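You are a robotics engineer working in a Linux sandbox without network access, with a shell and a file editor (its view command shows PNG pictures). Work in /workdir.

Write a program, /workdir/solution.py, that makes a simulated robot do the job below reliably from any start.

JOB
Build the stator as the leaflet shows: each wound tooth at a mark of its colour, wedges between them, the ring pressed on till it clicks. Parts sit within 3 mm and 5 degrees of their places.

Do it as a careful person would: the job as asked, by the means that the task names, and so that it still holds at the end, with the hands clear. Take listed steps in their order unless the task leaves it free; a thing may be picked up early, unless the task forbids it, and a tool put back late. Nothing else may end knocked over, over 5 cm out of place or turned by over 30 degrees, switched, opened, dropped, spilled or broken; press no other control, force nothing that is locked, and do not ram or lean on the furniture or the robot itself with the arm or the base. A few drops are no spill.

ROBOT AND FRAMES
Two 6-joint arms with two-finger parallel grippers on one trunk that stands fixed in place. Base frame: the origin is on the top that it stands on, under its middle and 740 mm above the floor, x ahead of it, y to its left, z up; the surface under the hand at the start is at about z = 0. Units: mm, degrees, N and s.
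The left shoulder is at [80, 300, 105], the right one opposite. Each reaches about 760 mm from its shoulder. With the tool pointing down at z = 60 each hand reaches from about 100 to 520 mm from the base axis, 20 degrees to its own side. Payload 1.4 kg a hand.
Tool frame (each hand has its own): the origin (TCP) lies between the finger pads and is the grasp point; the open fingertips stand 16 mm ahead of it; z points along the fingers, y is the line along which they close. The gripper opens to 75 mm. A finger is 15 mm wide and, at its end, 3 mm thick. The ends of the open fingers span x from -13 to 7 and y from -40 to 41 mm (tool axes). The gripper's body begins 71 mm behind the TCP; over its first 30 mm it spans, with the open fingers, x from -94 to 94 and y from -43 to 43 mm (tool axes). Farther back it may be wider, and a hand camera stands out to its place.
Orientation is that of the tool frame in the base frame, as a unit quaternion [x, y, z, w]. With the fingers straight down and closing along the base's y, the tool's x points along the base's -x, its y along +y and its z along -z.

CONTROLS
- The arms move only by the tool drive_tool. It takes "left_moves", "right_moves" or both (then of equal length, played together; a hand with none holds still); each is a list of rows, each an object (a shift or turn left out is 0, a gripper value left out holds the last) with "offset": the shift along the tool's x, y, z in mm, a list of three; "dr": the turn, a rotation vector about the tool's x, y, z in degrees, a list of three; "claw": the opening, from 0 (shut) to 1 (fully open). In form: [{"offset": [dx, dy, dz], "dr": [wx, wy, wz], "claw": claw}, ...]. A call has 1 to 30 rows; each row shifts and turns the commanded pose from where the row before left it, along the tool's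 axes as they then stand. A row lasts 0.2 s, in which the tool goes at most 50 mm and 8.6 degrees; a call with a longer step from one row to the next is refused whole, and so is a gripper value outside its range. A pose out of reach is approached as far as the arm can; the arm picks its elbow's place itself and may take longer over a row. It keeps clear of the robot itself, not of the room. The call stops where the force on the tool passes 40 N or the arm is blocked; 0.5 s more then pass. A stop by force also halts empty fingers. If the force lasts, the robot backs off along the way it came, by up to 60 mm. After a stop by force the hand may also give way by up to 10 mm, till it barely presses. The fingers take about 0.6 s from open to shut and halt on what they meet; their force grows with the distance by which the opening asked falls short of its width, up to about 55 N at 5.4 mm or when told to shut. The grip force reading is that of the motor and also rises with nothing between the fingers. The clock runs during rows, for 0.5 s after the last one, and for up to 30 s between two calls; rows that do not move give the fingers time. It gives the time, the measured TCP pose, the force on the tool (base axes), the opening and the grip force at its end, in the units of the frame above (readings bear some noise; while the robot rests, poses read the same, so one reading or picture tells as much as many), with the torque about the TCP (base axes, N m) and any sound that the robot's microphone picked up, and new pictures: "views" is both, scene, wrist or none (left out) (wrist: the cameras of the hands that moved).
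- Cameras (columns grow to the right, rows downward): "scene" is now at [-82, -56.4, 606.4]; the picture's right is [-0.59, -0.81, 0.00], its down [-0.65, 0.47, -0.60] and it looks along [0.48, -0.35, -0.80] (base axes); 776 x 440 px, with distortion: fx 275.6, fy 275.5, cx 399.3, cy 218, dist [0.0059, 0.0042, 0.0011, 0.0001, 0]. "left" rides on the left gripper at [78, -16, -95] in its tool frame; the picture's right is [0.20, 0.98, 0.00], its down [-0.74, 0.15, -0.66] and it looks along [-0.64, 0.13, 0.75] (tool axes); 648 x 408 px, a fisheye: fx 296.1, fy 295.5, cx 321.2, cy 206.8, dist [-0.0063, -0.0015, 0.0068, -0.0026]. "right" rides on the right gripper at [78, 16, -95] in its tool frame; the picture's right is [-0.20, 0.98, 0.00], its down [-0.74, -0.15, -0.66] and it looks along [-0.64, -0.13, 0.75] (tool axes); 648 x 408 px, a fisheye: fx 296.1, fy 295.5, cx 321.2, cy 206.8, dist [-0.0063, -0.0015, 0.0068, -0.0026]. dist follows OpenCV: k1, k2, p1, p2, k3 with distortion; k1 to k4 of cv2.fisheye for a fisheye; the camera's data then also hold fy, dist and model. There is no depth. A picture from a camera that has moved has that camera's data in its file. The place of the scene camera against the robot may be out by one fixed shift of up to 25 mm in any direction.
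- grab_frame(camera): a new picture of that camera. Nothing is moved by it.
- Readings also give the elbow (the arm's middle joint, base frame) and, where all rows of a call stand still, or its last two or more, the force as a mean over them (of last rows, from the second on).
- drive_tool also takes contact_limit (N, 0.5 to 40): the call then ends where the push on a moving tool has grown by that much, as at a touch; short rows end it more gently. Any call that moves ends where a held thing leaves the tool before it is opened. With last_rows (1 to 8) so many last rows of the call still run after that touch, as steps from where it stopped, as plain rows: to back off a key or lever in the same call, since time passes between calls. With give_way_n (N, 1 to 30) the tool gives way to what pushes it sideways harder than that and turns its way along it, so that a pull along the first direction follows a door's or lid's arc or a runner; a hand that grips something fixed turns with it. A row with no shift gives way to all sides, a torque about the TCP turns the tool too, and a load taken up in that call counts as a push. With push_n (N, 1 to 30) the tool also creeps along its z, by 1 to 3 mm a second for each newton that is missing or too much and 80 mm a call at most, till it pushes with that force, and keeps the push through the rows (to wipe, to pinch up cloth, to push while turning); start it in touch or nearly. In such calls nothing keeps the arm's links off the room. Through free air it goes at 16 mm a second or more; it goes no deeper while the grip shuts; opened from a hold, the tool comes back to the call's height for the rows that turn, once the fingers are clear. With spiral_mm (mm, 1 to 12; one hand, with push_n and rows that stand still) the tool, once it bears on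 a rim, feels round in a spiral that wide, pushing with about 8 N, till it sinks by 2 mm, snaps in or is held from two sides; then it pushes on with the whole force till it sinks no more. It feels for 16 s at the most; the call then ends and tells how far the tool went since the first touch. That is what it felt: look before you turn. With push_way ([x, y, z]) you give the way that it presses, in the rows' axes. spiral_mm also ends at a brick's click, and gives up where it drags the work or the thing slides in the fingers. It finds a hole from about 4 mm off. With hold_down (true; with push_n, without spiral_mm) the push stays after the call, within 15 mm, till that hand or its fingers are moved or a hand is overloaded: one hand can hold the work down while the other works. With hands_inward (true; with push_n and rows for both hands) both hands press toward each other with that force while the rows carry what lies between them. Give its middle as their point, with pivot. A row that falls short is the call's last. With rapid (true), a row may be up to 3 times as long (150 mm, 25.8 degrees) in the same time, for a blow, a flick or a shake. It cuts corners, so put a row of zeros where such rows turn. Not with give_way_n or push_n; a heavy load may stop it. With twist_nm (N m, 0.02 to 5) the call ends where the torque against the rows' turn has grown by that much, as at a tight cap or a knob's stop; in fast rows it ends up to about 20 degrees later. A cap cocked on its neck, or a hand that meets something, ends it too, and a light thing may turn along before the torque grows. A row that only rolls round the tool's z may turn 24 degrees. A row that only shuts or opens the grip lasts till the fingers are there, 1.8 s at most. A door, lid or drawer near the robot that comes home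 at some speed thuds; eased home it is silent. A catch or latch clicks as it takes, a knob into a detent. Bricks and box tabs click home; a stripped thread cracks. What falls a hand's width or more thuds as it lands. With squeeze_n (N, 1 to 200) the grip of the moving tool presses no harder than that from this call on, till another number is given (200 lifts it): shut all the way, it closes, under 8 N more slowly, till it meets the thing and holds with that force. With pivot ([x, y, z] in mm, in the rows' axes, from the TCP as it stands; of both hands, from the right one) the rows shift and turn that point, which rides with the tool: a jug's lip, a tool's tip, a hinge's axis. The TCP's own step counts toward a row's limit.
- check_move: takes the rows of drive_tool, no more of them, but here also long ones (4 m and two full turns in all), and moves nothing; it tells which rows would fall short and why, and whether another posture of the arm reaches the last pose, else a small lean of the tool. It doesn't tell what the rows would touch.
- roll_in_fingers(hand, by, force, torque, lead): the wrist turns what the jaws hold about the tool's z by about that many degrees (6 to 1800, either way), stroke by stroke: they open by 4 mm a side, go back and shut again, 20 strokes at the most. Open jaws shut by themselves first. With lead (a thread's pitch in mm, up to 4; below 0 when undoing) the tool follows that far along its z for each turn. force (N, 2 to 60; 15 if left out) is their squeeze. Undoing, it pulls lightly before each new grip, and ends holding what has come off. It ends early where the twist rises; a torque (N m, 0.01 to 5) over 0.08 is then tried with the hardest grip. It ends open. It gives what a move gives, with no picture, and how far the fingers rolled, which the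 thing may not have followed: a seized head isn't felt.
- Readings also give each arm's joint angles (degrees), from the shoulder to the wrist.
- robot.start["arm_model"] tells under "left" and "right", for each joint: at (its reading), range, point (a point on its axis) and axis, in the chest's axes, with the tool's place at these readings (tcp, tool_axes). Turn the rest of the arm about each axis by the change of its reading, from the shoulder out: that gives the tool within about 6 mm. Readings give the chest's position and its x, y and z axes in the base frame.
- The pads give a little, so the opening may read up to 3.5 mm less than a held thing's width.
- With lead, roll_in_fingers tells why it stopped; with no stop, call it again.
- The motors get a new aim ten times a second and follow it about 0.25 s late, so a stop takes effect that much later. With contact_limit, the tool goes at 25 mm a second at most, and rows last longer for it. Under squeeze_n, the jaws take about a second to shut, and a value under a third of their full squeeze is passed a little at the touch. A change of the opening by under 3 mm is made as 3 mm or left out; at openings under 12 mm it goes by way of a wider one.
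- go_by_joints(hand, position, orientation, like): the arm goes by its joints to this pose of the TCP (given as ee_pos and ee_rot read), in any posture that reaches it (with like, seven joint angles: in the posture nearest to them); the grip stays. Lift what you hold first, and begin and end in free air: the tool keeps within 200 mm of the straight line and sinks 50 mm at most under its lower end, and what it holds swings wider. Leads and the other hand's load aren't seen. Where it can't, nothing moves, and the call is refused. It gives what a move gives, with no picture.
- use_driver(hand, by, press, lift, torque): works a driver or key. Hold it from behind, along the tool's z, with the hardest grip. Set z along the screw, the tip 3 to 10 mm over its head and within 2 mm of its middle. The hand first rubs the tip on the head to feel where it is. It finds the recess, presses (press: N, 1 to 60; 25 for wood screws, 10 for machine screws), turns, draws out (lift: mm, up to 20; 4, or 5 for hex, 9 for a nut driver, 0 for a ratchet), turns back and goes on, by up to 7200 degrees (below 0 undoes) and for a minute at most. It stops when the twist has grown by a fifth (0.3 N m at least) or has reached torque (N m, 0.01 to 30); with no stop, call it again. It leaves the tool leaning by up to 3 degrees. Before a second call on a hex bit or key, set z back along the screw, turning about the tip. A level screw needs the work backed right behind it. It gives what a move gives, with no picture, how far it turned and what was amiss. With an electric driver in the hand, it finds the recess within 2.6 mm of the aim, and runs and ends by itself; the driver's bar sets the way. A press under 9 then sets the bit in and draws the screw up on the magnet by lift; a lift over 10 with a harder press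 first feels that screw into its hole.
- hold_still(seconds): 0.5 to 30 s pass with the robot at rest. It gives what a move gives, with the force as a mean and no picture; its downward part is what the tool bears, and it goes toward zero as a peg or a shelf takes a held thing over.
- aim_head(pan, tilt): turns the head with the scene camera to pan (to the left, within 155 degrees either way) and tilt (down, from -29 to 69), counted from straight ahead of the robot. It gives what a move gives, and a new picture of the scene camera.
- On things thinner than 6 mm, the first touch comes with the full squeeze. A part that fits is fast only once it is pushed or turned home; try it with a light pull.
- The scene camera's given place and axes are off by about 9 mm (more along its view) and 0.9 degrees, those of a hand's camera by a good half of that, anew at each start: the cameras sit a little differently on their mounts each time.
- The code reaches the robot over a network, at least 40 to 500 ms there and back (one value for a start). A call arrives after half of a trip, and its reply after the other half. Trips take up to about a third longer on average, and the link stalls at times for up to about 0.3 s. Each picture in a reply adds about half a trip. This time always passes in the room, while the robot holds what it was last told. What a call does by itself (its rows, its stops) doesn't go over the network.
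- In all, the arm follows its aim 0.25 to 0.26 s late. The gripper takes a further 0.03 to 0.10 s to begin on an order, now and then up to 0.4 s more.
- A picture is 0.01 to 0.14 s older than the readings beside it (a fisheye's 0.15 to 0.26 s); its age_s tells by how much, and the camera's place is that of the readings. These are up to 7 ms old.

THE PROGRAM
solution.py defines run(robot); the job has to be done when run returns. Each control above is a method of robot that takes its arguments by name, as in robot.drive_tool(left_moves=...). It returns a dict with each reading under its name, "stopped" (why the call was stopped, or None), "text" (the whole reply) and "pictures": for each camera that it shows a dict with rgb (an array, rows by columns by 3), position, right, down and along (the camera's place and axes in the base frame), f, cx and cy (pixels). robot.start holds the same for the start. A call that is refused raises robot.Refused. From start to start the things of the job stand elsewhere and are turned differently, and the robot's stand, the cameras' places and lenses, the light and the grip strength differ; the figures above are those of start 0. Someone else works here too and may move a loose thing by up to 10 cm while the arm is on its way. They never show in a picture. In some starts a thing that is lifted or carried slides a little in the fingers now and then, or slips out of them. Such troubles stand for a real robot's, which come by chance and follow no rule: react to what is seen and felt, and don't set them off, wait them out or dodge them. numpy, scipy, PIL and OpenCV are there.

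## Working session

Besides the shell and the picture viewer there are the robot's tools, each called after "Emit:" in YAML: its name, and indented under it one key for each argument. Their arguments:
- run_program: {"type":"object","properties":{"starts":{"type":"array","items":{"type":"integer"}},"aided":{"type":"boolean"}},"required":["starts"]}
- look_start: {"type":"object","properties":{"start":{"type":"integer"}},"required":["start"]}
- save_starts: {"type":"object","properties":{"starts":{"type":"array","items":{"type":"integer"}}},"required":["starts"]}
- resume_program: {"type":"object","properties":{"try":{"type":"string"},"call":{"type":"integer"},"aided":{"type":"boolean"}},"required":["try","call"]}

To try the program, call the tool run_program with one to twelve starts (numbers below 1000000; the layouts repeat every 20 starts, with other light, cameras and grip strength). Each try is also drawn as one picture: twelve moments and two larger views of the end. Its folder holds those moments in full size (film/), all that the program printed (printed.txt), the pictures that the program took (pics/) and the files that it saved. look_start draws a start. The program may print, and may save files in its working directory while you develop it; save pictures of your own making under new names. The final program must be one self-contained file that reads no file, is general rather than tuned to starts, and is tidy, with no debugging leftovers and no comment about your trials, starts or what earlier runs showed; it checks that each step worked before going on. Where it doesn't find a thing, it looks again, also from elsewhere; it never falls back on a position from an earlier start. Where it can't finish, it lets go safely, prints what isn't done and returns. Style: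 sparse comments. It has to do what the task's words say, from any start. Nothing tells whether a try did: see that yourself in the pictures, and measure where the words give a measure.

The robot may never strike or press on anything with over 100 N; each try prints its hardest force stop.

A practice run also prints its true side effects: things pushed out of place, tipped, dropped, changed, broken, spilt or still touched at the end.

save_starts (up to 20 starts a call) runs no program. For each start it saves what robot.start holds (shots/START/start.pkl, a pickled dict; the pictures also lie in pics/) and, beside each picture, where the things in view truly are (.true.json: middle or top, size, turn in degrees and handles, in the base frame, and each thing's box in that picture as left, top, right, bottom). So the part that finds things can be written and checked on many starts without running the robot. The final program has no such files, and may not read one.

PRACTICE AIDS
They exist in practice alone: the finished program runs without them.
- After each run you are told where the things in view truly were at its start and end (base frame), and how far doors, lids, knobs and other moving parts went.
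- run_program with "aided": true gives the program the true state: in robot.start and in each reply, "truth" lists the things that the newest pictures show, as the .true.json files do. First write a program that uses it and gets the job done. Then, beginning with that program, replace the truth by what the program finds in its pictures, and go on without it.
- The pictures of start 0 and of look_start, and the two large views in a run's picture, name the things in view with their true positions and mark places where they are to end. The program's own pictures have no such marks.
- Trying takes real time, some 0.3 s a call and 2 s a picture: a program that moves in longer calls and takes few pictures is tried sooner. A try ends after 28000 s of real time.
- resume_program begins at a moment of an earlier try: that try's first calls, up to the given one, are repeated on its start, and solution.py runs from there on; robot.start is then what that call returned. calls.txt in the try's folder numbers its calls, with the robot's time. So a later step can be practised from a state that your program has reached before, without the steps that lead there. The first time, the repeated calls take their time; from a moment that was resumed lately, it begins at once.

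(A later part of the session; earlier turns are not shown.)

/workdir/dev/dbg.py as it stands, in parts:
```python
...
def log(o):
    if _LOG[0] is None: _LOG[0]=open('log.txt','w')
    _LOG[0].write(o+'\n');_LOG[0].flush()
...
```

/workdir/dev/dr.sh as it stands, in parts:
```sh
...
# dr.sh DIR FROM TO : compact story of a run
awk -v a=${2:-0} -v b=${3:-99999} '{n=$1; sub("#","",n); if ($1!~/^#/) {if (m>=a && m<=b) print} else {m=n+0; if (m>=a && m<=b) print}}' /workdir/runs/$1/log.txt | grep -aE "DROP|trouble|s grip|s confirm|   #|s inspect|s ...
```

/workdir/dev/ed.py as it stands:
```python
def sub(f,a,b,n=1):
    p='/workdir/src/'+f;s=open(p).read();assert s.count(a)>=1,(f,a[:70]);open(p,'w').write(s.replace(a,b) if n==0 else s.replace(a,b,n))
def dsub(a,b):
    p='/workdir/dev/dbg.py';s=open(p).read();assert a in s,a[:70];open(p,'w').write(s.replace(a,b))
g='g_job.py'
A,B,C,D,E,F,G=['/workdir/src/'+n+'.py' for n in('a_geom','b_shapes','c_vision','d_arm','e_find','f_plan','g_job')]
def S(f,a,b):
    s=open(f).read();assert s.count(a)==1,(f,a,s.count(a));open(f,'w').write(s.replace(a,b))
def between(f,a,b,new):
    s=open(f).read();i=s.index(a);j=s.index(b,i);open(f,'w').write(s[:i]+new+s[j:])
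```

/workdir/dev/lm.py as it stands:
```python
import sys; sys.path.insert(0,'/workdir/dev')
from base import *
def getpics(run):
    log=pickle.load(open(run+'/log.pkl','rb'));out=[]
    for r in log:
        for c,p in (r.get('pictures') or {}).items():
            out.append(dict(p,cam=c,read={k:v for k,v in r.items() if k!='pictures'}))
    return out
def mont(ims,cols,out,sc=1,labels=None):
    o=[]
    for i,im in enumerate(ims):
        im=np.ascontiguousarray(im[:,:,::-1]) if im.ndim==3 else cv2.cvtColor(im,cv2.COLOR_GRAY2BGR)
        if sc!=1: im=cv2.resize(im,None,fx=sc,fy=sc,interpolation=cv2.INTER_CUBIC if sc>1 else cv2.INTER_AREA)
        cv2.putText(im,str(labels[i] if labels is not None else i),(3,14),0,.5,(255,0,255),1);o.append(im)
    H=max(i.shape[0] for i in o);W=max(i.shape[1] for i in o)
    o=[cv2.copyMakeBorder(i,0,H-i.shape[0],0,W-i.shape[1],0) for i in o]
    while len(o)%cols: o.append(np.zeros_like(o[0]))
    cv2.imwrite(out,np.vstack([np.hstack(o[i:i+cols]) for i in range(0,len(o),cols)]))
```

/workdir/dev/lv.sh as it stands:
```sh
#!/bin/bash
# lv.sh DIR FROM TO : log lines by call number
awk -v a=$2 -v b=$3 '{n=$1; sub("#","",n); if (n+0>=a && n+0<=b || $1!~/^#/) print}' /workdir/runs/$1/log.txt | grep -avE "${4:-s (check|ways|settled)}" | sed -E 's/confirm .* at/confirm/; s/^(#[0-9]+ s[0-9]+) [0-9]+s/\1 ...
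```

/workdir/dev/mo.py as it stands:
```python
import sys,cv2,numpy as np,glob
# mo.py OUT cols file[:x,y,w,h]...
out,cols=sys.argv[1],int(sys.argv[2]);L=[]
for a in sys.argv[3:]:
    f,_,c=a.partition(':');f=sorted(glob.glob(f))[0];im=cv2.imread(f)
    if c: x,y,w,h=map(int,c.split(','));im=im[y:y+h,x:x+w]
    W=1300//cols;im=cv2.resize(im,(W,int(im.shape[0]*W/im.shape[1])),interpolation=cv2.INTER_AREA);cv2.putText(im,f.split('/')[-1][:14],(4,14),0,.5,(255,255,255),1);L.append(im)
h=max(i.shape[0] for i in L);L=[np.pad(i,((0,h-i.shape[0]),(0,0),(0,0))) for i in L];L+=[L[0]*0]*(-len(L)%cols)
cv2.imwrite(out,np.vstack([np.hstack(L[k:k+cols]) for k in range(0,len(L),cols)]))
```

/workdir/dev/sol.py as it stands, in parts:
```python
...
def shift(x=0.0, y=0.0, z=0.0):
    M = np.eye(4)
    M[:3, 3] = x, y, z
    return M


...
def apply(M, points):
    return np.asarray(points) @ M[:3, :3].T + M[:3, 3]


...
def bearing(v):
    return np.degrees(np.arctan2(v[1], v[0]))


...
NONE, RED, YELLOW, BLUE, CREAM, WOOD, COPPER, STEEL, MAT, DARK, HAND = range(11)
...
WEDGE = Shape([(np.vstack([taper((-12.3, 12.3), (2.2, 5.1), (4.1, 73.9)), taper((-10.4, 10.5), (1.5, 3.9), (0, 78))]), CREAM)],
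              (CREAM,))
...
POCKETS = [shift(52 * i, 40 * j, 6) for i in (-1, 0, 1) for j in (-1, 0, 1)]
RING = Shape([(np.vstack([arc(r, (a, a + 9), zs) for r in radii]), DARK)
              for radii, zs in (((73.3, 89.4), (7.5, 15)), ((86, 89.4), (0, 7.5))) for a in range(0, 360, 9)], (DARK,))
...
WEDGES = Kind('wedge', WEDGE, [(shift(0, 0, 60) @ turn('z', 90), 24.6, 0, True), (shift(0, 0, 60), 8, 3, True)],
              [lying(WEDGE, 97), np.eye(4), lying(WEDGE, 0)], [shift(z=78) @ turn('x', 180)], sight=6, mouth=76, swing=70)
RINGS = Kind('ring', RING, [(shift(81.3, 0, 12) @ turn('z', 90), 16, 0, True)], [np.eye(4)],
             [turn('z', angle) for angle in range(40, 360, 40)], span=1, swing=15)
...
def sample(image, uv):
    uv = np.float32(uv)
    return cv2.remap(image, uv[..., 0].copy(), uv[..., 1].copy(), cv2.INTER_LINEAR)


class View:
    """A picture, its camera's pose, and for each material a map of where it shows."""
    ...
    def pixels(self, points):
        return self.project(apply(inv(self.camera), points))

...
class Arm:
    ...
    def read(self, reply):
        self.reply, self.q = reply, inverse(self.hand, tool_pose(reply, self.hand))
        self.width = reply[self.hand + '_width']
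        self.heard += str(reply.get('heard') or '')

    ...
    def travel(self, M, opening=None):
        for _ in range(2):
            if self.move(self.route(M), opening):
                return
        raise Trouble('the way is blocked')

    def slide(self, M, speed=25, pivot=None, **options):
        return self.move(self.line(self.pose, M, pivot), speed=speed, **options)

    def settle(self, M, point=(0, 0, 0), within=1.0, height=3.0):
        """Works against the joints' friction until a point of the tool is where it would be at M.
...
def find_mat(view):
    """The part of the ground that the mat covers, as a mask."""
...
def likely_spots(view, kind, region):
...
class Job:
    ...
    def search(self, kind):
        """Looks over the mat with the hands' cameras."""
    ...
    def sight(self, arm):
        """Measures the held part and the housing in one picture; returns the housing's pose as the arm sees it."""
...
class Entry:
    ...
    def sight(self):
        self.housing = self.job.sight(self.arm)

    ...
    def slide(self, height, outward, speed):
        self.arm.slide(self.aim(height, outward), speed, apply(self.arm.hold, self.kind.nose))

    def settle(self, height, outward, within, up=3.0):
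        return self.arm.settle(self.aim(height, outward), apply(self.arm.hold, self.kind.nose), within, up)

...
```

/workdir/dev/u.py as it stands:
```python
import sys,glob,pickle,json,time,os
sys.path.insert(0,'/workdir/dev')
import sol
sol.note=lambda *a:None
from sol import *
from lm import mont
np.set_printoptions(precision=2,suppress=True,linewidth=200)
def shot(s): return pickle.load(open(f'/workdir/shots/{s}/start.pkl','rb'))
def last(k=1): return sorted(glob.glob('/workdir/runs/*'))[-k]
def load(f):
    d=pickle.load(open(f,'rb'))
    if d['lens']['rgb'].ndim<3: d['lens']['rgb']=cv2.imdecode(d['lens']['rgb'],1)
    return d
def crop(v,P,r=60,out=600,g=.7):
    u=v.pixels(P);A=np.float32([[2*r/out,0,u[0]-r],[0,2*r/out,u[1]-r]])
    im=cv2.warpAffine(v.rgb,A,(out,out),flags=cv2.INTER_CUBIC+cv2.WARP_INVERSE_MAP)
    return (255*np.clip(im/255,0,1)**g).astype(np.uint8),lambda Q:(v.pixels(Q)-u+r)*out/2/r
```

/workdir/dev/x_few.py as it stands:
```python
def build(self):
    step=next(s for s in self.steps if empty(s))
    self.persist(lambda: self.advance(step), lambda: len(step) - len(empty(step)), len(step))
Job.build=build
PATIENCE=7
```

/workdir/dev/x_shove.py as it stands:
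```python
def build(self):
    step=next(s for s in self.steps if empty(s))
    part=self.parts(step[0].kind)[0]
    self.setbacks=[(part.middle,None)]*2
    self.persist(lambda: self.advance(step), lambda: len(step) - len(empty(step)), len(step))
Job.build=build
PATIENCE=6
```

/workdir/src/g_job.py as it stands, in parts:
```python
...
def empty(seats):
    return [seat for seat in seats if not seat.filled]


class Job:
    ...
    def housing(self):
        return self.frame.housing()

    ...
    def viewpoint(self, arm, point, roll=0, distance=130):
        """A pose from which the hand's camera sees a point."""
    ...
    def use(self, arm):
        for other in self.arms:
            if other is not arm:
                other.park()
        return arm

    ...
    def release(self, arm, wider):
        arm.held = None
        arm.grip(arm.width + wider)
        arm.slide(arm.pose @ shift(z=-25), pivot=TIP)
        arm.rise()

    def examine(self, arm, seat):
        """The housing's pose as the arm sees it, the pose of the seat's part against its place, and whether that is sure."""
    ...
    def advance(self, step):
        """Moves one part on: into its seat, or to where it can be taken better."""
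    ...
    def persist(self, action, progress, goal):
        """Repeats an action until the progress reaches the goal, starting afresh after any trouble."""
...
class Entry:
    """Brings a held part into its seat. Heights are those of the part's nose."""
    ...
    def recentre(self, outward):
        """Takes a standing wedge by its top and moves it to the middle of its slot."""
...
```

```bash
cd /workdir/dev; export OMP_NUM_THREADS=1; cat > t.py <<'EOF'
from u import *
ims=[]
for f in ('050_start165/v085_survey','050_start178/v001_survey'):
    d=load(f'/workdir/runs/{f}.pkl');v=View(d['lens'],d['camera'])
    sp=list(likely_spots(v,RINGS,find_mat(v)))[0];M=shift(*sp)
    im,fn=crop(v,np.r_[sp,8],40,330)
    for a in fn(apply(M,RING.points[::7])): cv2.circle(im,tuple(np.round(a).astype(int)),0,(255,0,255),-1)
    row=[im]
    for m in (DARK,MAT):
        v2=View(d['lens'],d['camera']);v2.rgb=np.dstack([v.maps[m]*255]*3);row.append(crop(v2,np.r_[sp,8],40,330,1)[0])
    ims.append(np.hstack(row))
    u=v.pixels(apply(M,[[0,81,15],[0,-81,15],[81,0,15],[-81,0,15],[0,0,0]]));print(sample(v.rgb,u[None])[0])
cv2.imwrite('/workdir/a.png',np.vstack(ims)[:,:,::-1])
EOF
python t.py
```

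```text
[[ 72.38  72.84  66.53]
 [ 69.71  74.76  65.55]
 [ 82.87  94.29  78.23]
 [ 72.41  75.32  67.41]
 [145.81 173.42 139.97]]
[[ 59.27  58.38  58.75]
 [ 61.42  62.35  61.03]
 [ 60.64  64.39  60.61]
 [ 60.23  63.65  59.98]
 [107.94 130.4  108.67]]
```

View /workdir/a.png

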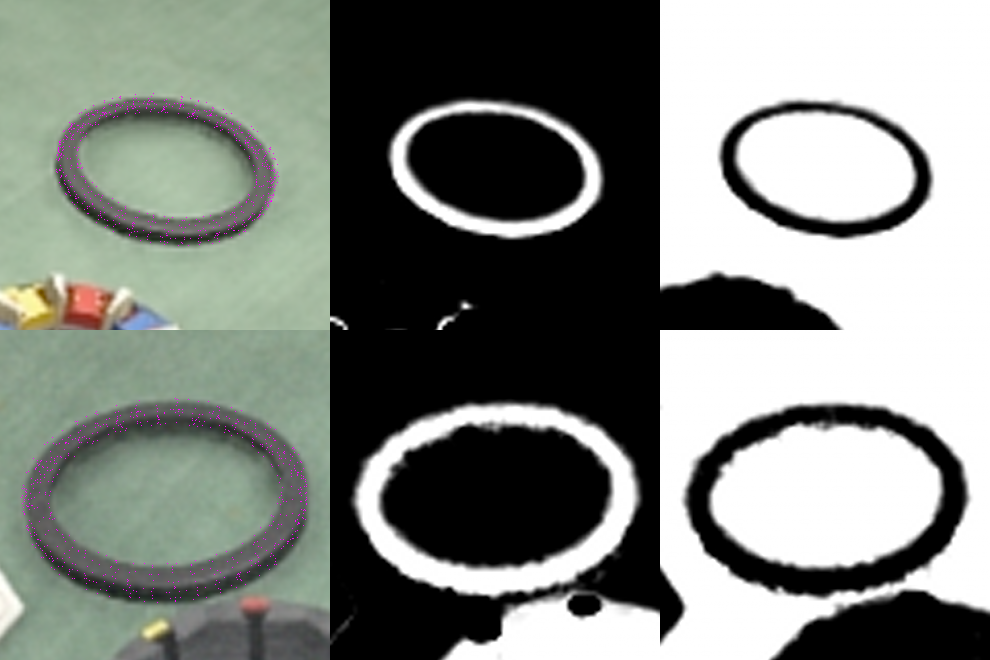

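```bash
cd /workdir; bash dev/lv.sh 050_start171 0 470 "s (check|ways|settled|sight|down|held)" | cut -c1-125 | grep -aE -B2 -A3 "table|stand|tilt (9|8|17)[0-9] " | head -50; echo; bash dev/lv.sh 050_start169 1185 1300 | cut -c1-125
```

```text
#32 s2 inspect -1.00
#33 s2 plan red tooth [290.2 224.6] left w38 cost 0.0 roll 64 tilt 2 -> seat 120
#35 s3 inspect 0.50 [298.8 227.6 16.2] yaw -161 tilt 90 up [-1.0 0.0] moved 20 TRUE [299.0 223.0 19.0] 90
#36 s3 plan red tooth [298.8 227.6] left w35 cost 6.0 roll -30 tilt 1 -> table
#38 s4 inspect 0.34 [299.0 223.0 16.8] yaw 128 tilt 88 up [-1.0 -0.0] moved 5 TRUE [299.0 223.0 19.0] 90
#39 s4 plan red tooth [299.0 223.0] left w35 cost 6.0 roll -29 tilt 2 -> table
#41 s5 closer 0.36 0.67 [-0.3 -0.9 0.2 0.2]
#44 s5 grip w 36.5 off [0.8 -0.4 0.5]
#46 s5 stand [153.6 78.0] 90.00 0.00
#53 s5 plan red tooth [222.2 205.5] left w38 cost 0.0 roll -30 tilt 1 -> seat -120
#55 s6 inspect 0.54 [222.2 203.0 33.3] yaw 26 tilt 0 up [0.0 -0.0] moved 3
#56 s6 plan red tooth [222.2 203.0] left w38 cost 0.0 roll -29 tilt 0 -> seat -120
#59 s6 grip w 38.2 off [0.4 -1.7 2.3]
#71 s9 confirm [-0.5 -0.6 0.9 -0.6 0.3 0.7] TRUE r nan z 42.0 dyaw 1 tilt 0
#227 s9 plan red tooth [163.4 286.6] right w42 cost 40.2 roll -116 tilt 31 -> table
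#229 s10 inspect 0.68 [166.2 285.8 40.7] yaw 5 tilt 0 up [-0.0 0.0] moved 8
#237 s10 plan red tooth [166.2 285.8] right w42 cost 36.3 roll -114 tilt 42 -> table
#239 s11 inspect 0.56 [163.5 284.8 35.9] yaw 5 tilt 1 up [-0.0 0.0] moved 6
#243 s11 plan red tooth [163.5 284.8] right w42 cost 35.4 roll -114 tilt 43 -> table
#255 s11 grip w 40.9 off [2.4 0.6 -2.8]
#258 s11 stand [315.0 -268.0] 0.00 42.00
#264 s11 plan red tooth [314.7 -267.5] right w38 cost 0.0 roll 21 tilt 0 -> seat 120
#266 s12 inspect 0.55 [319.4 -269.0 29.4] yaw 120 tilt 1 up [-0.0 0.0] moved 7
#266 s12 plan red tooth [319.4 -269.0] right w38 cost 0.0 roll 20 tilt 1 -> seat 120
#269 s12 grip w 38.2 off [0.5 0.4 0.7]
#287 s15 confirm [-0.2 -0.7 -0.1 0.3 -0.4 2.7] TRUE r nan z 42.0 dyaw 3 tilt 0
#290 s15 plan red tooth [185.1 97.8] left w35 cost 11.7 roll 53 tilt 34 -> table
#292 s16 inspect 0.37 [180.6 100.0 15.8] yaw -4 tilt 89 up [-1.0 -0.0] moved 6 TRUE [185.0 99.0 19.0] 90
#293 s16 plan red tooth [180.6 100.0] left w35 cost 9.0 roll 52 tilt 33 -> table
#295 s17 closer 0.38 0.92 [0.9 0.7 2.4 1.5]
#297 s17 grip w 36.8 off [-0.3 0.0 -1.0]
#300 s17 stand [180.0 110.0] 0.00 56.00
#307 s17 plan red tooth [180.5 109.7] left w38 cost 0.0 roll -55 tilt 0 -> seat 0
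#309 s18 inspect 0.37 [180.3 99.9 34.0] yaw -31 tilt 1 up [-0.0 -0.0] moved 10
#310 s18 plan red tooth [180.3 99.9] left w38 cost 0.0 roll -56 tilt 1 -> seat 0

#1185 s85 down depth 3.4 of 48.1 nose [16.9 0.5] rot [-0.3 0.4 -0.1] F [-0.3 -0.3 10.9]
#1186 s85 down depth 2.9 of 48.1 nose [14.5 1.4] rot [-0.0 -2.8 -0.3] F [-1.6 3.5 4.4]
#1187 s85 down depth 4.3 of 48.1 nose [13.9 1.7] rot [-0.9 -2.0 0.0] F [1.4 1.1 20.3]
#1189 s86 sight 0.88 dhold [-0.5 0.2 -1.1 0.0 0.4 -1.0] H 0.93 dH [-1.6 -0.3 -0.3]
#1194 s87 sight 0.96 dhold [-0.3 0.1 -0.7 -0.2 0.6 -0.6] H 0.96 dH [0.1 1.7 0.3]
#1199 s87 down depth 6.3 of 49.8 nose [18.0 1.7] rot [-0.0 -0.1 0.2] F [1.5 -1.5 14.8]
#1200 s87 down depth 5.9 of 49.8 nose [16.0 2.7] rot [-0.0 -2.9 0.2] F [-1.8 3.8 5.9]
#1201 s87 down depth 6.9 of 49.8 nose [14.9 2.7] rot [-0.3 -2.5 -0.0] F [1.6 1.9 18.4]
#1203 s88 sight 0.97 dhold [-0.6 -0.1 -1.5 -0.1 0.5 -0.5] H 0.95 dH [-2.3 -0.7 0.0]
#1207 s89 sight 0.91 dhold [0.9 -0.1 2.3 0.3 -1.2 2.0] H 0.96 dH [0.9 1.8 -0.4]
#1211 s89 down depth 5.3 of 49.2 nose [15.8 -1.3] rot [-0.3 0.5 -0.2] F [0.4 -2.1 13.3]
#1212 s89 down depth 5.1 of 49.2 nose [13.0 0.8] rot [-0.1 -2.7 -0.5] F [-2.4 2.9 6.2]
#1213 s89 down depth 6.4 of 49.2 nose [13.4 -0.2] rot [-0.5 -1.9 0.2] F [1.3 -1.7 20.4]
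#1215 s90 sight 0.98 dhold [0.2 -0.1 0.6 0.1 -0.7 1.0] H 0.95 dH [-0.9 0.5 -0.8]
#1218 s91 sight 0.96 dhold [-0.6 -0.0 -1.2 -0.3 1.1 -0.8] H 0.96 dH [-0.3 0.5 -0.5]
#1223 s91 down depth 5.8 of 49.7 nose [14.2 -1.9] rot [-0.4 0.5 0.1] F [2.0 -2.4 12.0]
#1224 s91 down depth 6.0 of 49.7 nose [11.7 0.7] rot [-0.5 -2.0 -0.3] F [-0.9 2.4 5.5]
#1225 s91 down depth 7.4 of 49.7 nose [11.1 -0.1] rot [-0.8 -1.5 0.1] F [3.0 -1.3 19.1]
#1227 s92 sight 0.97 dhold [0.3 -0.1 1.1 0.4 -1.0 1.3] H 0.95 dH [-0.6 0.7 0.0]
#1231 s93 sight 0.96 dhold [-0.6 0.0 -1.1 -0.3 1.0 -0.9] H 0.97 dH [-1.3 2.2 -0.7]
#1237 s93 down depth 5.9 of 49.7 nose [16.7 1.0] rot [-0.5 0.3 -0.1] F [0.2 1.9 10.1]
#1238 s93 down depth 5.4 of 49.7 nose [15.1 1.1] rot [-0.2 -3.4 -0.1] F [-0.7 4.1 5.7]
#1239 s93 down depth 6.2 of 49.7 nose [14.0 1.1] rot [-1.1 -1.9 -0.0] F [1.8 1.7 15.9]
#1241 s94 sight 0.98 dhold [-0.2 0.1 -0.3 0.1 -0.0 -0.7] H 0.95 dH [-2.8 0.3 -0.1]
#1249 s95 sight 0.96 dhold [-0.1 0.1 0.2 -0.2 0.6 -0.5] H 0.96 dH [1.2 1.5 -0.5]
#1254 s95 down depth 5.8 of 49.7 nose [15.9 -2.2] rot [-0.3 0.5 0.4] F [0.3 -1.2 10.0]
#1255 s95 down depth 5.4 of 49.7 nose [13.2 -0.8] rot [0.2 -2.3 0.2] F [-2.7 2.7 2.8]
#1256 s95 down depth 6.5 of 49.7 nose [12.7 -0.8] rot [-0.6 -1.8 -0.3] F [1.3 -0.5 17.2]
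#1258 s96 trouble the wedge does not go in @[318.5 195.5 152.7]
#1260 s96 stand [168.0 116.0] 0.00 6.30
#1268 s97 survey wed[166.4 122.6] rin[433.2 -145.3] rack [192.8 -96.2]
#1269 s97 plan wedge [166.4 122.6] left w25 cost 0.0 roll -1 tilt 0 -> seat 60
#1271 s98 inspect 0.38 [181.6 85.1 7.5] yaw -156 tilt 91 up [0.1 -1.0] moved 51 TRUE [301.0 119.0 47.0] 0
#1276 s98 plan wedge [181.6 85.1] left w25 cost 8.0 roll -8 tilt 30 -> table
#1278 s99 inspect -1.00
#1279 s99 plan wedge [167.3 115.2] left w25 cost 0.0 roll -4 tilt 0 -> seat 60
#1281 s100 inspect 0.87 [167.8 115.5 39.2] yaw 26 tilt 1 up [0.0 -0.0] moved 1
#1282 s100 plan wedge [167.8 115.5] left w25 cost 0.0 roll -3 tilt 1 -> seat 60
#1285 s100 grip w 23.6 off [-0.4 0.7 2.0]
#1288 s101 sight 0.95 dhold [-0.2 1.2 0.9 0.1 0.2 -0.2] H 0.97 dH [2.6 -0.1 -2.1]
#1291 s102 sight 0.97 dhold [-0.2 0.3 0.8 -0.3 -0.1 -0.3] H 0.91 dH [2.7 0.7 -2.5]
#1293 s102 down depth 11.6 of 50.3 nose [-1.6 0.2] rot [0.1 -0.0 0.1] F [-1.8 1.3 -0.4]
#1294 s102 down depth 21.3 of 50.3 nose [-0.1 -1.0] rot [-0.0 -0.1 -0.3] F [2.3 -0.8 0.6]
#1295 s102 down depth 49.2 of 50.3 nose [-1.1 -0.1] rot [-0.4 0.7 -0.0] F [0.5 0.8 0.3]
#1298 s103 confirm [-0.7 -0.3 0.0 0.0 -0.0 0.1]
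#1298 s103 plan ring [433.2 -145.3] right w16 cost 0.0 roll 101 tilt 0 -> seat 0
```

```bash
cd /workdir; bash dev/lv.sh 050_start169 1165 1187 | cut -c1-125; cd runs/050_start169; python ../../dev/mo.py /workdir/a.png 2 s087_sight.jpg s102_sight.jpg
```

```text
#1168 s83 sight 0.96 dhold [-0.3 -0.1 0.1 -0.0 0.6 0.5] H 0.97 dH [-0.7 1.7 -0.8]
#1172 s83 down depth 5.1 of 48.6 nose [15.7 -1.9] rot [-0.7 0.6 0.1] F [-0.1 -1.5 13.9]
#1173 s83 down depth 4.3 of 48.6 nose [13.3 -0.8] rot [-0.4 -3.0 -0.2] F [-2.2 2.6 7.9]
#1174 s83 down depth 5.4 of 48.6 nose [12.9 -1.3] rot [-1.2 -1.4 -0.0] F [2.0 -0.8 20.5]
#1176 s84 sight 0.97 dhold [0.3 0.0 0.8 0.0 -1.0 -0.9] H 0.93 dH [-2.5 -1.2 -0.4]
#1182 s85 sight 0.97 dhold [-0.1 -0.0 -0.2 0.1 0.1 0.6] H 0.96 dH [0.2 2.3 -1.2]
#1185 s85 down depth 3.4 of 48.1 nose [16.9 0.5] rot [-0.3 0.4 -0.1] F [-0.3 -0.3 10.9]
#1186 s85 down depth 2.9 of 48.1 nose [14.5 1.4] rot [-0.0 -2.8 -0.3] F [-1.6 3.5 4.4]
#1187 s85 down depth 4.3 of 48.1 nose [13.9 1.7] rot [-0.9 -2.0 0.0] F [1.4 1.1 20.3]
```

View /workdir/a.png

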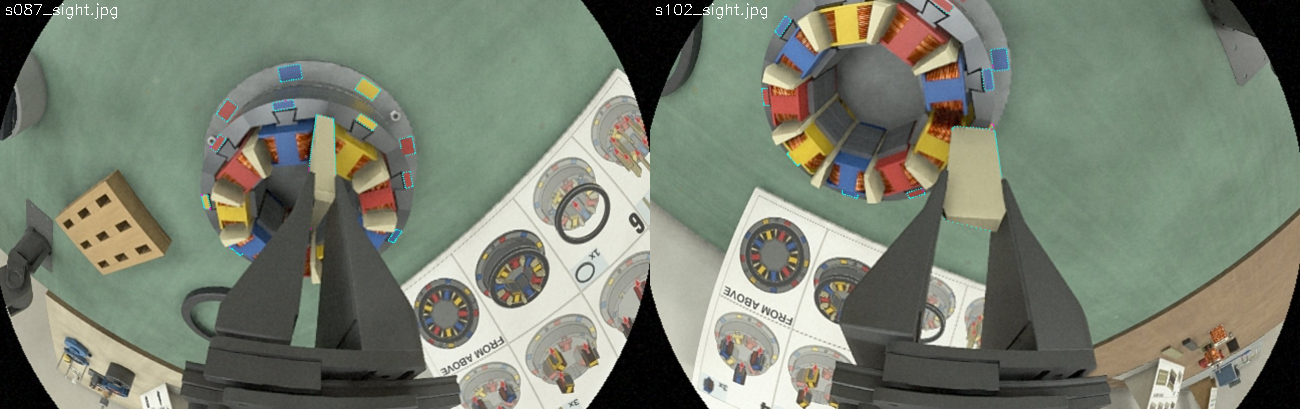

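```bash
cd /workdir; python - <<'EOF'
import glob,re,collections
C=collections.Counter()
for f in sorted(glob.glob('/workdir/runs/04[1239]_start*/log.txt')+glob.glob('/workdir/runs/05*_start*/log.txt')):
    if any(k in f for k in('049_start140','049_start143','start88','start95')): continue
    plan=None;cur=None
    for l in open(f,errors='ignore'):
        if ' plan ' in l: plan=l
        if 's grip ' in l and 'wedge' in plan and 'seat' in plan: cur=[re.search(r' w(\d+) ',plan)[1],0,plan];
        if cur and 's sight' in l: cur[1]+=1
        if cur and (' confirm ' in l or 'trouble' in l):
            C[cur[0],cur[1]//2]+=1
            if cur[0]=='8' or cur[1]>3: print(f[14:27],cur[1]//2,cur[2][:95].strip())
            cur=None
print(sorted(C.items()))
EOF
```

```text
041_start81/l 2 #278 s46 358s plan wedge [247.8 -176.9] right w25 cost 2.0 roll -30 tilt 11 -> seat -140
041_start81/l 1 #320 s53 398s plan wedge [287.3 -230.9] right w8 cost 3.0 roll -96 tilt 1 -> seat 100
041_start81/l 1 #451 s69 521s plan wedge [204.2 -233.0] right w8 cost 3.0 roll 54 tilt 0 -> seat 140
041_start81/l 1 #513 s77 577s plan wedge [201.5 -181.4] left w8 cost 7.0 roll -15 tilt 21 -> seat -20
041_start89/l 1 #469 s62 577s plan wedge [194.6 -101.1] left w8 cost 3.0 roll -39 tilt 1 -> seat -20
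041_start89/l 1 #570 s76 703s plan wedge [229.2 -118.1] left w8 cost 5.0 roll -45 tilt 11 -> seat 20
041_start89/l 0 #592 s80 732s plan wedge [208.8 -163.6] right w8 cost 9.0 roll 14 tilt 31 -> seat 60
041_start93/l 1 #469 s72 659s plan wedge [149.9 -52.4] left w8 cost 3.0 roll -47 tilt 1 -> seat 20
041_start93/l 1 #497 s76 693s plan wedge [181.4 -75.9] left w8 cost 3.0 roll -51 tilt 1 -> seat -20
041_start93/l 2 #566 s85 765s plan wedge [121.5 -94.5] right w25 cost 2.2 roll -104 tilt 9 -> seat -100
041_start93/l 1 #602 s91 804s plan wedge [150.1 -119.1] left w8 cost 7.0 roll -51 tilt 21 -> seat -60
042_start86/l 1 #310 s52 397s plan wedge [200.1 -227.3] right w8 cost 3.0 roll -87 tilt 0 -> seat -140
042_start86/l 1 #334 s56 421s plan wedge [170.9 -283.3] right w8 cost 3.0 roll 75 tilt 0 -> seat 100
042_start86/l 1 #387 s63 466s plan wedge [156.9 -231.6] right w8 cost 3.0 roll 51 tilt 1 -> seat 60
042_start86/l 1 #451 s74 537s plan wedge [204.2 -276.6] right w8 cost 3.0 roll 78 tilt 5 -> seat -100
042_start86/l 3 #496 s81 579s plan wedge [244.7 -269.2] right w8 cost 5.0 roll -84 tilt 15 -> seat -60
042_start94/l 2 #315 s52 475s plan wedge [358.3 -364.5] right w25 cost 0.0 roll 80 tilt 1 -> seat 140
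042_start94/l 3 #451 s74 647s plan wedge [416.0 -347.2] right w25 cost 2.0 roll -94 tilt 11 -> seat -20
042_start96/l 1 #448 s55 493s plan wedge [198.0 -228.7] right w8 cost 3.0 roll 75 tilt 0 -> seat 100
042_start96/l 2 #489 s62 537s plan wedge [171.1 -182.9] right w8 cost 3.0 roll 59 tilt 0 -> seat -100
042_start96/l 1 #526 s68 574s plan wedge [221.5 -273.3] right w8 cost 3.0 roll 95 tilt 0 -> seat 60
042_start96/l 2 #549 s73 601s plan wedge [293.5 -238.1] right w8 cost 7.0 roll -81 tilt 20 -> seat -20
042_start96/l 1 #597 s80 653s plan wedge [241.4 -147.1] right w8 cost 5.0 roll -100 tilt 10 -> seat 20
042_start97/l 4 #559 s80 709s plan wedge [132.1 -163.4] right w8 cost 5.0 roll 52 tilt 10 -> seat -140
042_start98/l 1 #277 s49 395s plan wedge [365.5 -405.2] right w8 cost 3.0 roll -48 tilt 1 -> seat 20
042_start98/l 1 #322 s57 448s plan wedge [423.9 -326.8] right w8 cost 4.6 roll 107 tilt 0 -> seat 60
042_start98/l 1 #391 s68 525s plan wedge [417.0 -443.1] right w8 cost 5.0 roll -49 tilt 11 -> seat -20
042_start98/l 1 #435 s77 578s plan wedge [385.8 -345.0] right w8 cost 7.0 roll -66 tilt 20 -> seat -100
042_start99/l 1 #347 s55 497s plan wedge [193.2 -279.4] right w8 cost 3.0 roll 83 tilt 1 -> seat 100
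042_start99/l 1 #368 s60 527s plan wedge [165.1 -179.1] right w8 cost 3.0 roll 49 tilt 0 -> seat 60
042_start99/l 1 #468 s77 654s plan wedge [179.4 -236.4] right w8 cost 5.0 roll -97 tilt 10 -> seat 20
043_start101/ 2 #351 s53 459s plan wedge [286.5 -173.7] right w25 cost 0.0 roll -23 tilt 0 -> seat -140
043_start101/ 3 #393 s59 497s plan wedge [207.2 -236.4] right w8 cost 3.0 roll -97 tilt 1 -> seat -100
043_start101/ 1 #460 s68 567s plan wedge [286.4 -222.1] right w8 cost 3.0 roll 65 tilt 1 -> seat 140
043_start101/ 1 #507 s77 621s plan wedge [199.1 -180.9] left w8 cost 7.0 roll -14 tilt 21 -> seat -20
043_start106/ 1 #334 s52 460s plan wedge [173.0 -279.1] right w8 cost 3.0 roll 73 tilt 0 -> seat 100
043_start106/ 1 #357 s56 484s plan wedge [199.9 -218.3] right w8 cost 3.0 roll 62 tilt 0 -> seat 60
043_start106/ 1 #399 s64 530s plan wedge [160.1 -227.2] right w8 cost 3.0 roll 54 tilt 0 -> seat -100
043_start113/ 1 #364 s58 490s plan wedge [219.0 -106.2] left w8 cost 3.0 roll -58 tilt 1 -> seat 20
043_start113/ 1 #387 s62 517s plan wedge [255.8 -61.7] left w8 cost 3.1 roll 104 tilt 0 -> seat -20
043_start113/ 1 #460 s76 601s plan wedge [155.6 -56.4] left w8 cost 7.0 roll -58 tilt 21 -> seat -60
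043_start114/ 3 #422 s69 602s plan wedge [463.8 -365.7] right w25 cost 2.0 roll -93 tilt 11 -> seat -20
043_start115/ 2 #258 s49 410s plan wedge [174.3 -113.8] left w25 cost 0.0 roll 55 tilt 1 -> seat -100
043_start115/ 1 #324 s59 481s plan wedge [265.5 -89.6] left w8 cost 3.6 roll -40 tilt 1 -> seat 20
043_start115/ 2 #347 s63 507s plan wedge [153.9 -160.2] left w25 cost 4.8 roll -114 tilt 1 -> seat 60
043_start115/ 1 #418 s75 585s plan wedge [247.7 -137.3] left w8 cost 7.0 roll -40 tilt 21 -> seat -60
043_start115/ 1 #458 s82 623s plan wedge [232.4 -187.1] left w8 cost 9.0 roll -35 tilt 31 -> seat -20
043_start117/ 1 #493 s75 637s plan wedge [132.3 -161.8] right w8 cost 5.0 roll 52 tilt 10 -> seat -140
049_start141/ 1 #543 s84 777s plan wedge [206.3 -228.6] right w8 cost 3.0 roll 54 tilt 0 -> seat 140
049_start141/ 1 #616 s97 850s plan wedge [201.2 -179.3] left w8 cost 7.0 roll -14 tilt 21 -> seat -20
049_start141/ 1 #635 s102 870s plan wedge [278.0 -124.0] left w8 cost 7.0 roll -25 tilt 21 -> seat -60
049_start149/ 1 #801 s61 699s plan wedge [198.1 -99.9] left w8 cost 3.0 roll -39 tilt 1 -> seat -20
049_start149/ 1 #852 s69 749s plan wedge [233.1 -118.2] left w8 cost 5.0 roll -45 tilt 10 -> seat 20
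049_start149/ 1 #894 s76 789s plan wedge [176.3 -147.9] left w8 cost 5.0 roll -37 tilt 11 -> seat -60
049_start151/ 2 #639 s90 774s plan wedge [208.6 -156.9] right w25 cost 2.0 roll -7 tilt 10 -> seat -140
049_start151/ 3 #673 s96 806s plan wedge [239.4 -72.1] left w25 cost 2.0 roll -81 tilt 11 -> seat -60
049_start154/ 2 #370 s64 550s plan wedge [465.8 -361.2] right w25 cost 3.3 roll 75 tilt 11 -> seat -60
049_start158/ 1 #323 s56 545s plan wedge [456.4 -426.4] right w8 cost 3.0 roll -49 tilt 1 -> seat 20
049_start158/ 2 #389 s66 615s plan wedge [404.8 -388.1] right w25 cost 0.0 roll 30 tilt 0 -> seat -60
049_start158/ 1 #425 s72 659s plan wedge [424.0 -324.8] right w8 cost 4.4 roll 107 tilt 0 -> seat 60
049_start158/ 1 #480 s79 717s plan wedge [440.1 -379.5] right w8 cost 5.0 roll -58 tilt 11 -> seat -20
049_start158/ 1 #558 s90 795s plan wedge [381.2 -454.7] right w8 cost 7.0 roll -47 tilt 21 -> seat -100
049_start159/ 3 #406 s60 649s plan wedge [180.0 -229.3] right w8 cost 3.0 roll 63 tilt 0 -> seat 100
049_start159/ 1 #466 s71 717s plan wedge [165.0 -179.4] right w8 cost 3.0 roll 48 tilt 0 -> seat 60
049_start159/ 1 #490 s76 747s plan wedge [192.9 -279.6] right w8 cost 3.0 roll 82 tilt 0 -> seat -100
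049_start159/ 1 #546 s85 807s plan wedge [232.3 -274.9] right w8 cost 5.0 roll -78 tilt 10 -> seat -60
049_start159/ 1 #604 s94 868s plan wedge [271.0 -264.1] right w8 cost 5.0 roll -80 tilt 10 -> seat 20
050_start140/ 1 #356 s60 479s plan wedge [172.1 -395.4] right w8 cost 3.0 roll -70 tilt 1 -> seat 20
050_start140/ 1 #377 s64 506s plan wedge [142.2 -438.1] right w8 cost 3.0 roll -54 tilt 1 -> seat 60
050_start140/ 1 #415 s70 546s plan wedge [210.5 -479.5] right w8 cost 3.0 roll 97 tilt 1 -> seat 100
050_start140/ 1 #446 s76 578s plan wedge [179.4 -525.4] right w8 cost 3.0 roll -55 tilt 1 -> seat -20
050_start143/ 2 #564 s78 627s plan wedge [146.6 -539.1] right w25 cost 0.0 roll 90 tilt 1 -> seat -100
050_start161/ 1 #415 s57 543s plan wedge [250.7 -232.1] right w8 cost 3.0 roll -96 tilt 1 -> seat 100
050_start161/ 1 #442 s61 573s plan wedge [244.9 -172.1] right w8 cost 3.0 roll 49 tilt 1 -> seat 140
050_start161/ 1 #563 s77 699s plan wedge [278.2 -122.3] left w8 cost 7.0 roll -25 tilt 20 -> seat -20
050_start161/ 1 #600 s83 734s plan wedge [202.5 -179.1] left w8 cost 7.0 roll -14 tilt 21 -> seat -60
050_start162/ 2 #455 s83 718s plan wedge [186.1 51.3] left w25 cost 0.0 roll 58 tilt 1 -> seat 180
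050_start164/ 1 #501 s54 495s plan wedge [236.8 -258.6] right w8 cost 3.0 roll -84 tilt 2 -> seat 100
050_start164/ 1 #574 s63 570s plan wedge [193.8 -258.7] right w8 cost 5.0 roll 76 tilt 10 -> seat 140
050_start164/ 1 #623 s72 619s plan wedge [185.7 -208.0] right w8 cost 3.0 roll 48 tilt 0 -> seat -100
050_start164/ 1 #716 s82 693s plan wedge [276.1 -253.8] right w8 cost 7.0 roll -104 tilt 21 -> seat 60
050_start165/ 2 #324 s54 475s plan wedge [416.9 -412.7] right w25 cost 0.0 roll -78 tilt 1 -> seat 20
050_start169/ 1 #1031 s62 757s plan wedge [196.6 -100.5] left w8 cost 3.0 roll -39 tilt 1 -> seat 20
050_start169/ 1 #1109 s75 838s plan wedge [232.8 -116.6] left w8 cost 5.0 roll -45 tilt 11 -> seat -20
050_start169/ 7 #1157 s81 893s plan wedge [173.2 121.6] left w8 cost 3.0 roll -22 tilt 4 -> seat 60
050_start170/ 2 #269 s45 405s plan wedge [100.8 14.0] left w25 cost 2.0 roll -93 tilt 11 -> seat 20
050_start171/ 2 #472 s47 569s plan wedge [146.8 -78.1] left w25 cost 0.0 roll -64 tilt 0 -> seat 60
050_start173/ 1 #361 s61 557s plan wedge [157.0 -53.7] left w8 cost 3.0 roll -52 tilt 1 -> seat 20
050_start173/ 1 #380 s65 582s plan wedge [255.4 -61.7] left w8 cost 3.5 roll 105 tilt 1 -> seat -20
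050_start173/ 1 #438 s74 652s plan wedge [122.1 -97.6] left w8 cost 7.0 roll -51 tilt 21 -> seat -100
050_start173/ 1 #475 s81 697s plan wedge [155.2 -122.2] left w8 cost 7.0 roll -54 tilt 21 -> seat -60
050_start176/ 1 #430 s53 483s plan wedge [171.2 -182.0] right w8 cost 3.0 roll 59 tilt 0 -> seat 100
050_start176/ 1 #453 s58 508s plan wedge [231.4 -210.4] right w8 cost 3.0 roll 80 tilt 0 -> seat 60
050_start176/ 1 #476 s62 537s plan wedge [196.4 -227.8] right w8 cost 3.0 roll 76 tilt 1 -> seat -100
050_start176/ 1 #499 s66 561s plan wedge [268.8 -192.4] right w8 cost 7.0 roll -95 tilt 20 -> seat -20
050_start176/ 1 #527 s71 589s plan wedge [239.0 -149.9] right w8 cost 5.0 roll -99 tilt 10 -> seat 20
050_start178/ 1 #352 s54 467s plan wedge [403.2 -399.1] right w8 cost 3.0 roll -51 tilt 1 -> seat 20
050_start178/ 1 #423 s65 535s plan wedge [422.6 -326.5] right w8 cost 5.3 roll 109 tilt 1 -> seat 60
050_start178/ 2 #471 s73 583s plan wedge [360.7 -409.8] right w25 cost 3.1 roll 30 tilt 11 -> seat -60
050_start178/ 1 #509 s81 634s plan wedge [383.9 -350.8] right w8 cost 5.0 roll -54 tilt 11 -> seat -20
050_start178/ 1 #555 s90 686s plan wedge [382.3 -470.6] right w8 cost 7.0 roll -45 tilt 21 -> seat -100
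[(('25', 0), 3), (('25', 1), 298), (('25', 2), 15), (('25', 3), 3), (('8', 0), 1), (('8', 1), 75), (('8', 2), 2), (('8', 3), 3), (('8', 4), 1), (('8', 7), 1)]
```

```bash
cd /workdir/dev; export OMP_NUM_THREADS=1; cat > e.py <<'EOF'
from ed import *
S(E,"""        if guesses[0][0] < best[0] - 0.1 or guesses[0][0] < 0.08:""","""        if guesses[0][0] < max(best[0] - 0.1, 0.08) and kind is not RINGS:""")
S(G,"""        for entry.aside in (0, 0, 1.2, -1.2, 0, 2.2, -2.2):""","""        for entry.aside, entry.outside in ((0, 16), (0, 16), (0, 23), (1.2, 16), (-1.2, 23), (-2.2, 16), (2.2, 23)):""")
S(G,"""        self.aside = 0
""","""        self.aside, self.outside = 0, 16  # how far to the side it aims, and how far out a wedge is lowered
""")
S(G,"""        self.slide(84, 16, 15)
        self.settle(83, 16, 1.5)
        self.sight()
        self.settle(83, 16, 1.2, 4)
        self.slide(66.5, 16, 8)
        if not self.settle(66.5, 16, 3, 1.5) and""","""        self.slide(84, self.outside, 15)
        self.settle(83, self.outside, 1.5)
        self.sight()
        self.settle(83, self.outside, 1.2, 4)
        self.slide(66.5, self.outside, 8)
        if not self.settle(66.5, self.outside, 3, 1.5) and""")
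EOF
python e.py; cd ..; grep -aE "confirm|plan wedge" runs/050_start173/log.txt | tail -34 | sed -E 's/confirm .* at/confirm/; s/plan wedge.*->//; s/ [0-9]+s / /' | uniq -f2 | cut -c1-90
```

```text
#238 s43  seat 180
#265 s47 confirm [2.4 -0.4 0.0 0.0 0.0 -0.6]
#280 s48 confirm [-2.0 -0.1 2.3 0.1 -2.5 1.4]
#282 s49 confirm [-0.8 0.2 0.0 -0.0 -0.0 1.6]
#283 s49  seat 140
#304 s53 confirm [2.6 0.7 -0.0 -0.0 0.0 0.1] TRUE r 2.1 z 47.0 dyaw 0 tilt 0
#319 s54 confirm [2.6 -0.2 -0.0 0.0 0.0 0.7] TRUE r 1.7 z 47.0 dyaw 1 tilt 0
#333 s55 confirm [0.5 0.7 0.0 -0.0 0.0 -0.5] TRUE r -0.2 z 47.0 dyaw 0 tilt 0
#335 s55  seat 60
#357 s60 confirm [-1.4 -0.9 -0.0 0.1 -0.0 0.0] TRUE r -1.5 z 47.0 dyaw 0 tilt 0
#358 s60  seat 20
#378 s64 confirm [0.5 -0.2 0.0 -0.0 0.0 0.1] TRUE r 0.7 z 47.0 dyaw 0 tilt 0
#378 s64  seat -20
#407 s68 confirm [-0.7 -0.5 0.0 0.0 -0.0 -0.4] TRUE r -0.5 z 47.0 dyaw -2 tilt 0
#409 s69 confirm [-0.6 -0.2 0.0 0.0 -0.0 -1.5] TRUE r -0.5 z 47.0 dyaw -2 tilt 0
#412 s69  seat -140
#434 s73 confirm [-0.6 0.0 -0.0 0.0 -0.0 0.6]
#435 s73  seat -100
#453 s77 confirm [-4.9 -0.4 -0.0 -0.0 -0.0 0.4] TRUE r -4.8 z 47.0 dyaw 0 tilt 0
#455 s78 confirm [-4.5 0.1 -0.0 -0.0 -0.0 0.2] TRUE r -4.8 z 47.0 dyaw 0 tilt 0
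#469 s79 confirm [0.1 -1.2 -0.0 0.1 0.0 1.2] TRUE r 0.8 z 47.0 dyaw 1 tilt 0
#471 s80 confirm [0.1 -0.8 0.0 0.0 -0.0 1.1] TRUE r 0.8 z 47.0 dyaw 1 tilt 0
#472 s80  seat -60
#491 s84 confirm [-1.2 -0.6 -0.0 -0.0 -0.0 0.4] TRUE r -1.3 z 47.0 dyaw 0 tilt 0
#493 s85 confirm [-1.1 0.2 -0.0 -0.0 -0.0 -0.2] TRUE r -1.3 z 47.0 dyaw 0 tilt 0
```

```bash
cd /workdir/dev; export OMP_NUM_THREADS=1; cat > e.py <<'EOF'
from ed import *
S(F,"""        self.kind, self.pose, self.filled = kind, pose, False
""","""        self.kind, self.pose, self.filled = kind, pose, False
        self.fitter = None  # the arm that filled it, with its hold and opening
""")
S(G,"""        self.loose, self.pockets, self.setbacks, self.presses = [], list(POCKETS), [], itertools.count()
""","""        self.loose, self.pockets, self.setbacks, self.unreviewed = [], list(POCKETS), [], []
        self.presses = itertools.count()
""")
between(G,"        seat.filled, entry.aside = True, 0\n","    def release(","""        seat.filled, seat.fitter = True, (arm, arm.hold, arm.span)
        if seat.kind is WEDGES:
            self.unreviewed.append(seat)
            self.centre(seat)
        elif seat.kind is not RINGS:
            self.confirm(arm, seat)

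    def centre(self, seat):
        \"\"\"Sees that a wedge, which has play, stands in the middle of its slot.\"\"\"
        arm, arm.hold, arm.span = seat.fitter
        entry = Entry(self, arm, seat)
        for _ in range(4):
            entry.housing, error = self.confirm(arm, seat)
            outward = apply(error, WEDGE.middle)[0]
            if abs(outward) < 1.4:
                return
            entry.recentre(outward)

    def review(self):
        \"\"\"Goes over the wedges again, since each one that goes in shifts the teeth that hold the others.\"\"\"
        self.unreviewed.sort(key=lambda seat: seat.fitter[0].parked, reverse=True)
        while self.unreviewed:
            seat = self.unreviewed.pop()
            _, error, _ = self.examine_closely(self.use(seat.fitter[0]), seat, self.housing)
            if error is not None and np.linalg.norm(apply(error, WEDGE.middle) - WEDGE.middle) > 1.8:
                self.centre(seat)

""")
S(G,"""    def confirm(self, arm, seat):""","""    def examine_closely(self, arm, seat, housing):
        crown = apply(housing @ seat.pose, seat.kind.crown)
        broadside = (bearing(crown - housing[:3, 3]) - bearing(crown - arm.base)) % 180 - 90
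        arm.travel(self.viewpoint(arm, crown, broadside, 50), 60)
        return self.examine(arm, seat)

    def confirm(self, arm, seat):""")
between(G,"                crown = apply(housing @ seat.pose, seat.kind.crown)\n                broadside","            if error is None:","""                housing, error, _ = self.examine_closely(arm, seat, housing)
""")
S(G,"""    def advance(self, step):
        \"\"\"Moves one part on: into its seat, or to where it can be taken better.\"\"\"
        seats = empty(step)
""","""    def advance(self):
        \"\"\"Moves one part on: into its seat, or to where it can be taken better.\"\"\"
        seats = next(filter(None, map(empty, self.steps)))
        if seats[0].kind is RINGS:
            self.review()
""")
S(G,"""        for step in self.steps:
            self.persist(lambda: self.advance(step), lambda: len(step) - len(empty(step)), len(step))
""","""        seats = list(itertools.chain(*self.steps))
        self.persist(self.advance, lambda: sum(seat.filled for seat in seats), len(seats))
""")
EOF
python e.py; cat ed.py; grep -n "advance\|persist" x_few.py x_drop2.py x_shove.py res.py; sed -n '/def insert/,/def release/p' ../src/g_job.py | head -24; cat x_drop2.py
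```

```text
def sub(f,a,b,n=1):
    p='/workdir/src/'+f;s=open(p).read();assert s.count(a)>=1,(f,a[:70]);open(p,'w').write(s.replace(a,b) if n==0 else s.replace(a,b,n))
def dsub(a,b):
    p='/workdir/dev/dbg.py';s=open(p).read();assert a in s,a[:70];open(p,'w').write(s.replace(a,b))
g='g_job.py'
A,B,C,D,E,F,G=['/workdir/src/'+n+'.py' for n in('a_geom','b_shapes','c_vision','d_arm','e_find','f_plan','g_job')]
def S(f,a,b):
    s=open(f).read();assert s.count(a)==1,(f,a,s.count(a));open(f,'w').write(s.replace(a,b))
def between(f,a,b,new):
    s=open(f).read();i=s.index(a);j=s.index(b,i);open(f,'w').write(s[:i]+new+s[j:])
x_few.py:3:    self.persist(lambda: self.advance(step), lambda: len(step) - len(empty(step)), len(step))
x_drop2.py:10:    self.persist(self.prepare, lambda: self.prepared, True)
x_drop2.py:12:        self.persist(lambda: self.advance(step), lambda: len(step) - len(empty(step)), len(step))
x_shove.py:5:    self.persist(lambda: self.advance(step), lambda: len(step) - len(empty(step)), len(step))
    def insert(self, arm, seat):
        arm.hold = placing(arm, seat.kind, arm.hold, self.housing @ seat.pose)[1]
        entry = Entry(self, arm, seat)
        for each in self.arms:
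            each.heard = ''
        arm.travel(entry.aim(entry.top))
        for entry.aside, entry.outside in ((0, 16), (0, 16), (0, 23), (1.2, 16), (-1.2, 23), (-2.2, 16), (2.2, 23)):
            entry.sight()
            if {WEDGES: entry.wedge, RINGS: entry.ring}.get(seat.kind, entry.tooth)():
                break
            entry.slide(entry.top, 0, 15)
        else:
            raise Trouble(f'the {seat.kind.name} does not go in')
        self.release(arm, 6 if seat.kind is RINGS else 9)
        seat.filled, seat.fitter = True, (arm, arm.hold, arm.span)
        if seat.kind is WEDGES:
            self.unreviewed.append(seat)
            self.centre(seat)
        elif seat.kind is not RINGS:
            self.confirm(arm, seat)

    def centre(self, seat):
        """Sees that a wedge, which has play, stands in the middle of its slot."""
        arm, arm.hold, arm.span = seat.fitter
_take=Job.take
def take(self,part,seat,seats):
    arm,goal=_take(self,part,seat,seats)
    n=sum(s.filled for st in self.steps for s in st)
    if isinstance(goal,Seat) and n not in DROPPED:
        DROPPED.add(n);arm.held=None;arm.grip(60);log('DROP %d at %s'%(n,f1(arm.pose[:3,3])));raise Trouble('dropped')
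    return arm,goal
Job.take=take;DROPPED=set()
def build(self):
    self.persist(self.prepare, lambda: self.prepared, True)
    for step in self.steps[:3]:
        self.persist(lambda: self.advance(step), lambda: len(step) - len(empty(step)), len(step))
Job.build=build
```

```bash
cd /workdir; sed -i 's/self.persist(lambda: self.advance(step), /self.persist(self.advance, /' dev/x_few.py dev/x_drop2.py dev/x_shove.py; python - <<'EOF'
import glob,re,pickle,numpy as np
n=0
for d in sorted(glob.glob('/workdir/runs/03[2-9]_start*')+glob.glob('/workdir/runs/04[1239]_start*')+glob.glob('/workdir/runs/05*_start*')):
    try: L=open(d+'/log.txt',errors='ignore').read().split('\n')
    except: continue
    n+=1;st=glob.glob(d+'/state_*.pkl')
    if not st: continue
    H=pickle.load(open(st[0],'rb'))['state'][12:14];plan=g=None
    for i,l in enumerate(L):
        if ' plan ' in l: plan=l
        if 's grip ' in l: g=int(l.split()[0][1:])
        m=re.search(r'^#(\d+).*the (.*) has slipped out @\[(\S+) (\S+) (\S+)\]',l)
        if m:
            p=np.float64(m.groups()[2:]);q=np.float64(re.search(r'\[(\S+) (\S+)\]',plan).groups())
            print(d[14:],m[2][:6],'call+%d'%(int(m[1])-g-1),'from pick %.0f to housing %.0f z %.0f'%(np.linalg.norm(p[:2]-q),np.linalg.norm(p[:2]-H),p[2]))
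print(n)
EOF
```

```text
032_start54 ring call+2 from pick 348 to housing 44 z 96
037_start64 yellow call+2 from pick 122 to housing 89 z 164
037_start64 blue t call+1 from pick 4 to housing 159 z 146
041_start82 blue t call+1 from pick 5 to housing 242 z 135
041_start93 red to call+1 from pick 2 to housing 225 z 139
041_start93 red to call+4 from pick 242 to housing 219 z 66
041_start93 ring call+1 from pick 81 to housing 295 z 122
043_start104 yellow call+1 from pick 65 to housing 325 z 149
043_start105 blue t call+3 from pick 117 to housing 270 z 160
043_start118 blue t call+2 from pick 5 to housing 185 z 156
049_start141 yellow call+1 from pick 1 to housing 269 z 148
049_start141 yellow call+3 from pick 214 to housing 134 z 155
049_start150 blue t call+1 from pick 4 to housing 244 z 132
049_start151 red to call+1 from pick 2 to housing 132 z 142
049_start151 blue t call+1 from pick 7 to housing 129 z 134
049_start151 blue t call+4 from pick 232 to housing 196 z 95
049_start151 ring call+1 from pick 81 to housing 181 z 112
050_start161 ring call+1 from pick 79 to housing 273 z 112
050_start162 red to call+1 from pick 4 to housing 148 z 148
050_start162 yellow call+1 from pick 4 to housing 344 z 148
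050_start162 blue t call+3 from pick 287 to housing 117 z 158
050_start170 blue t call+1 from pick 4 to housing 242 z 149
73
```

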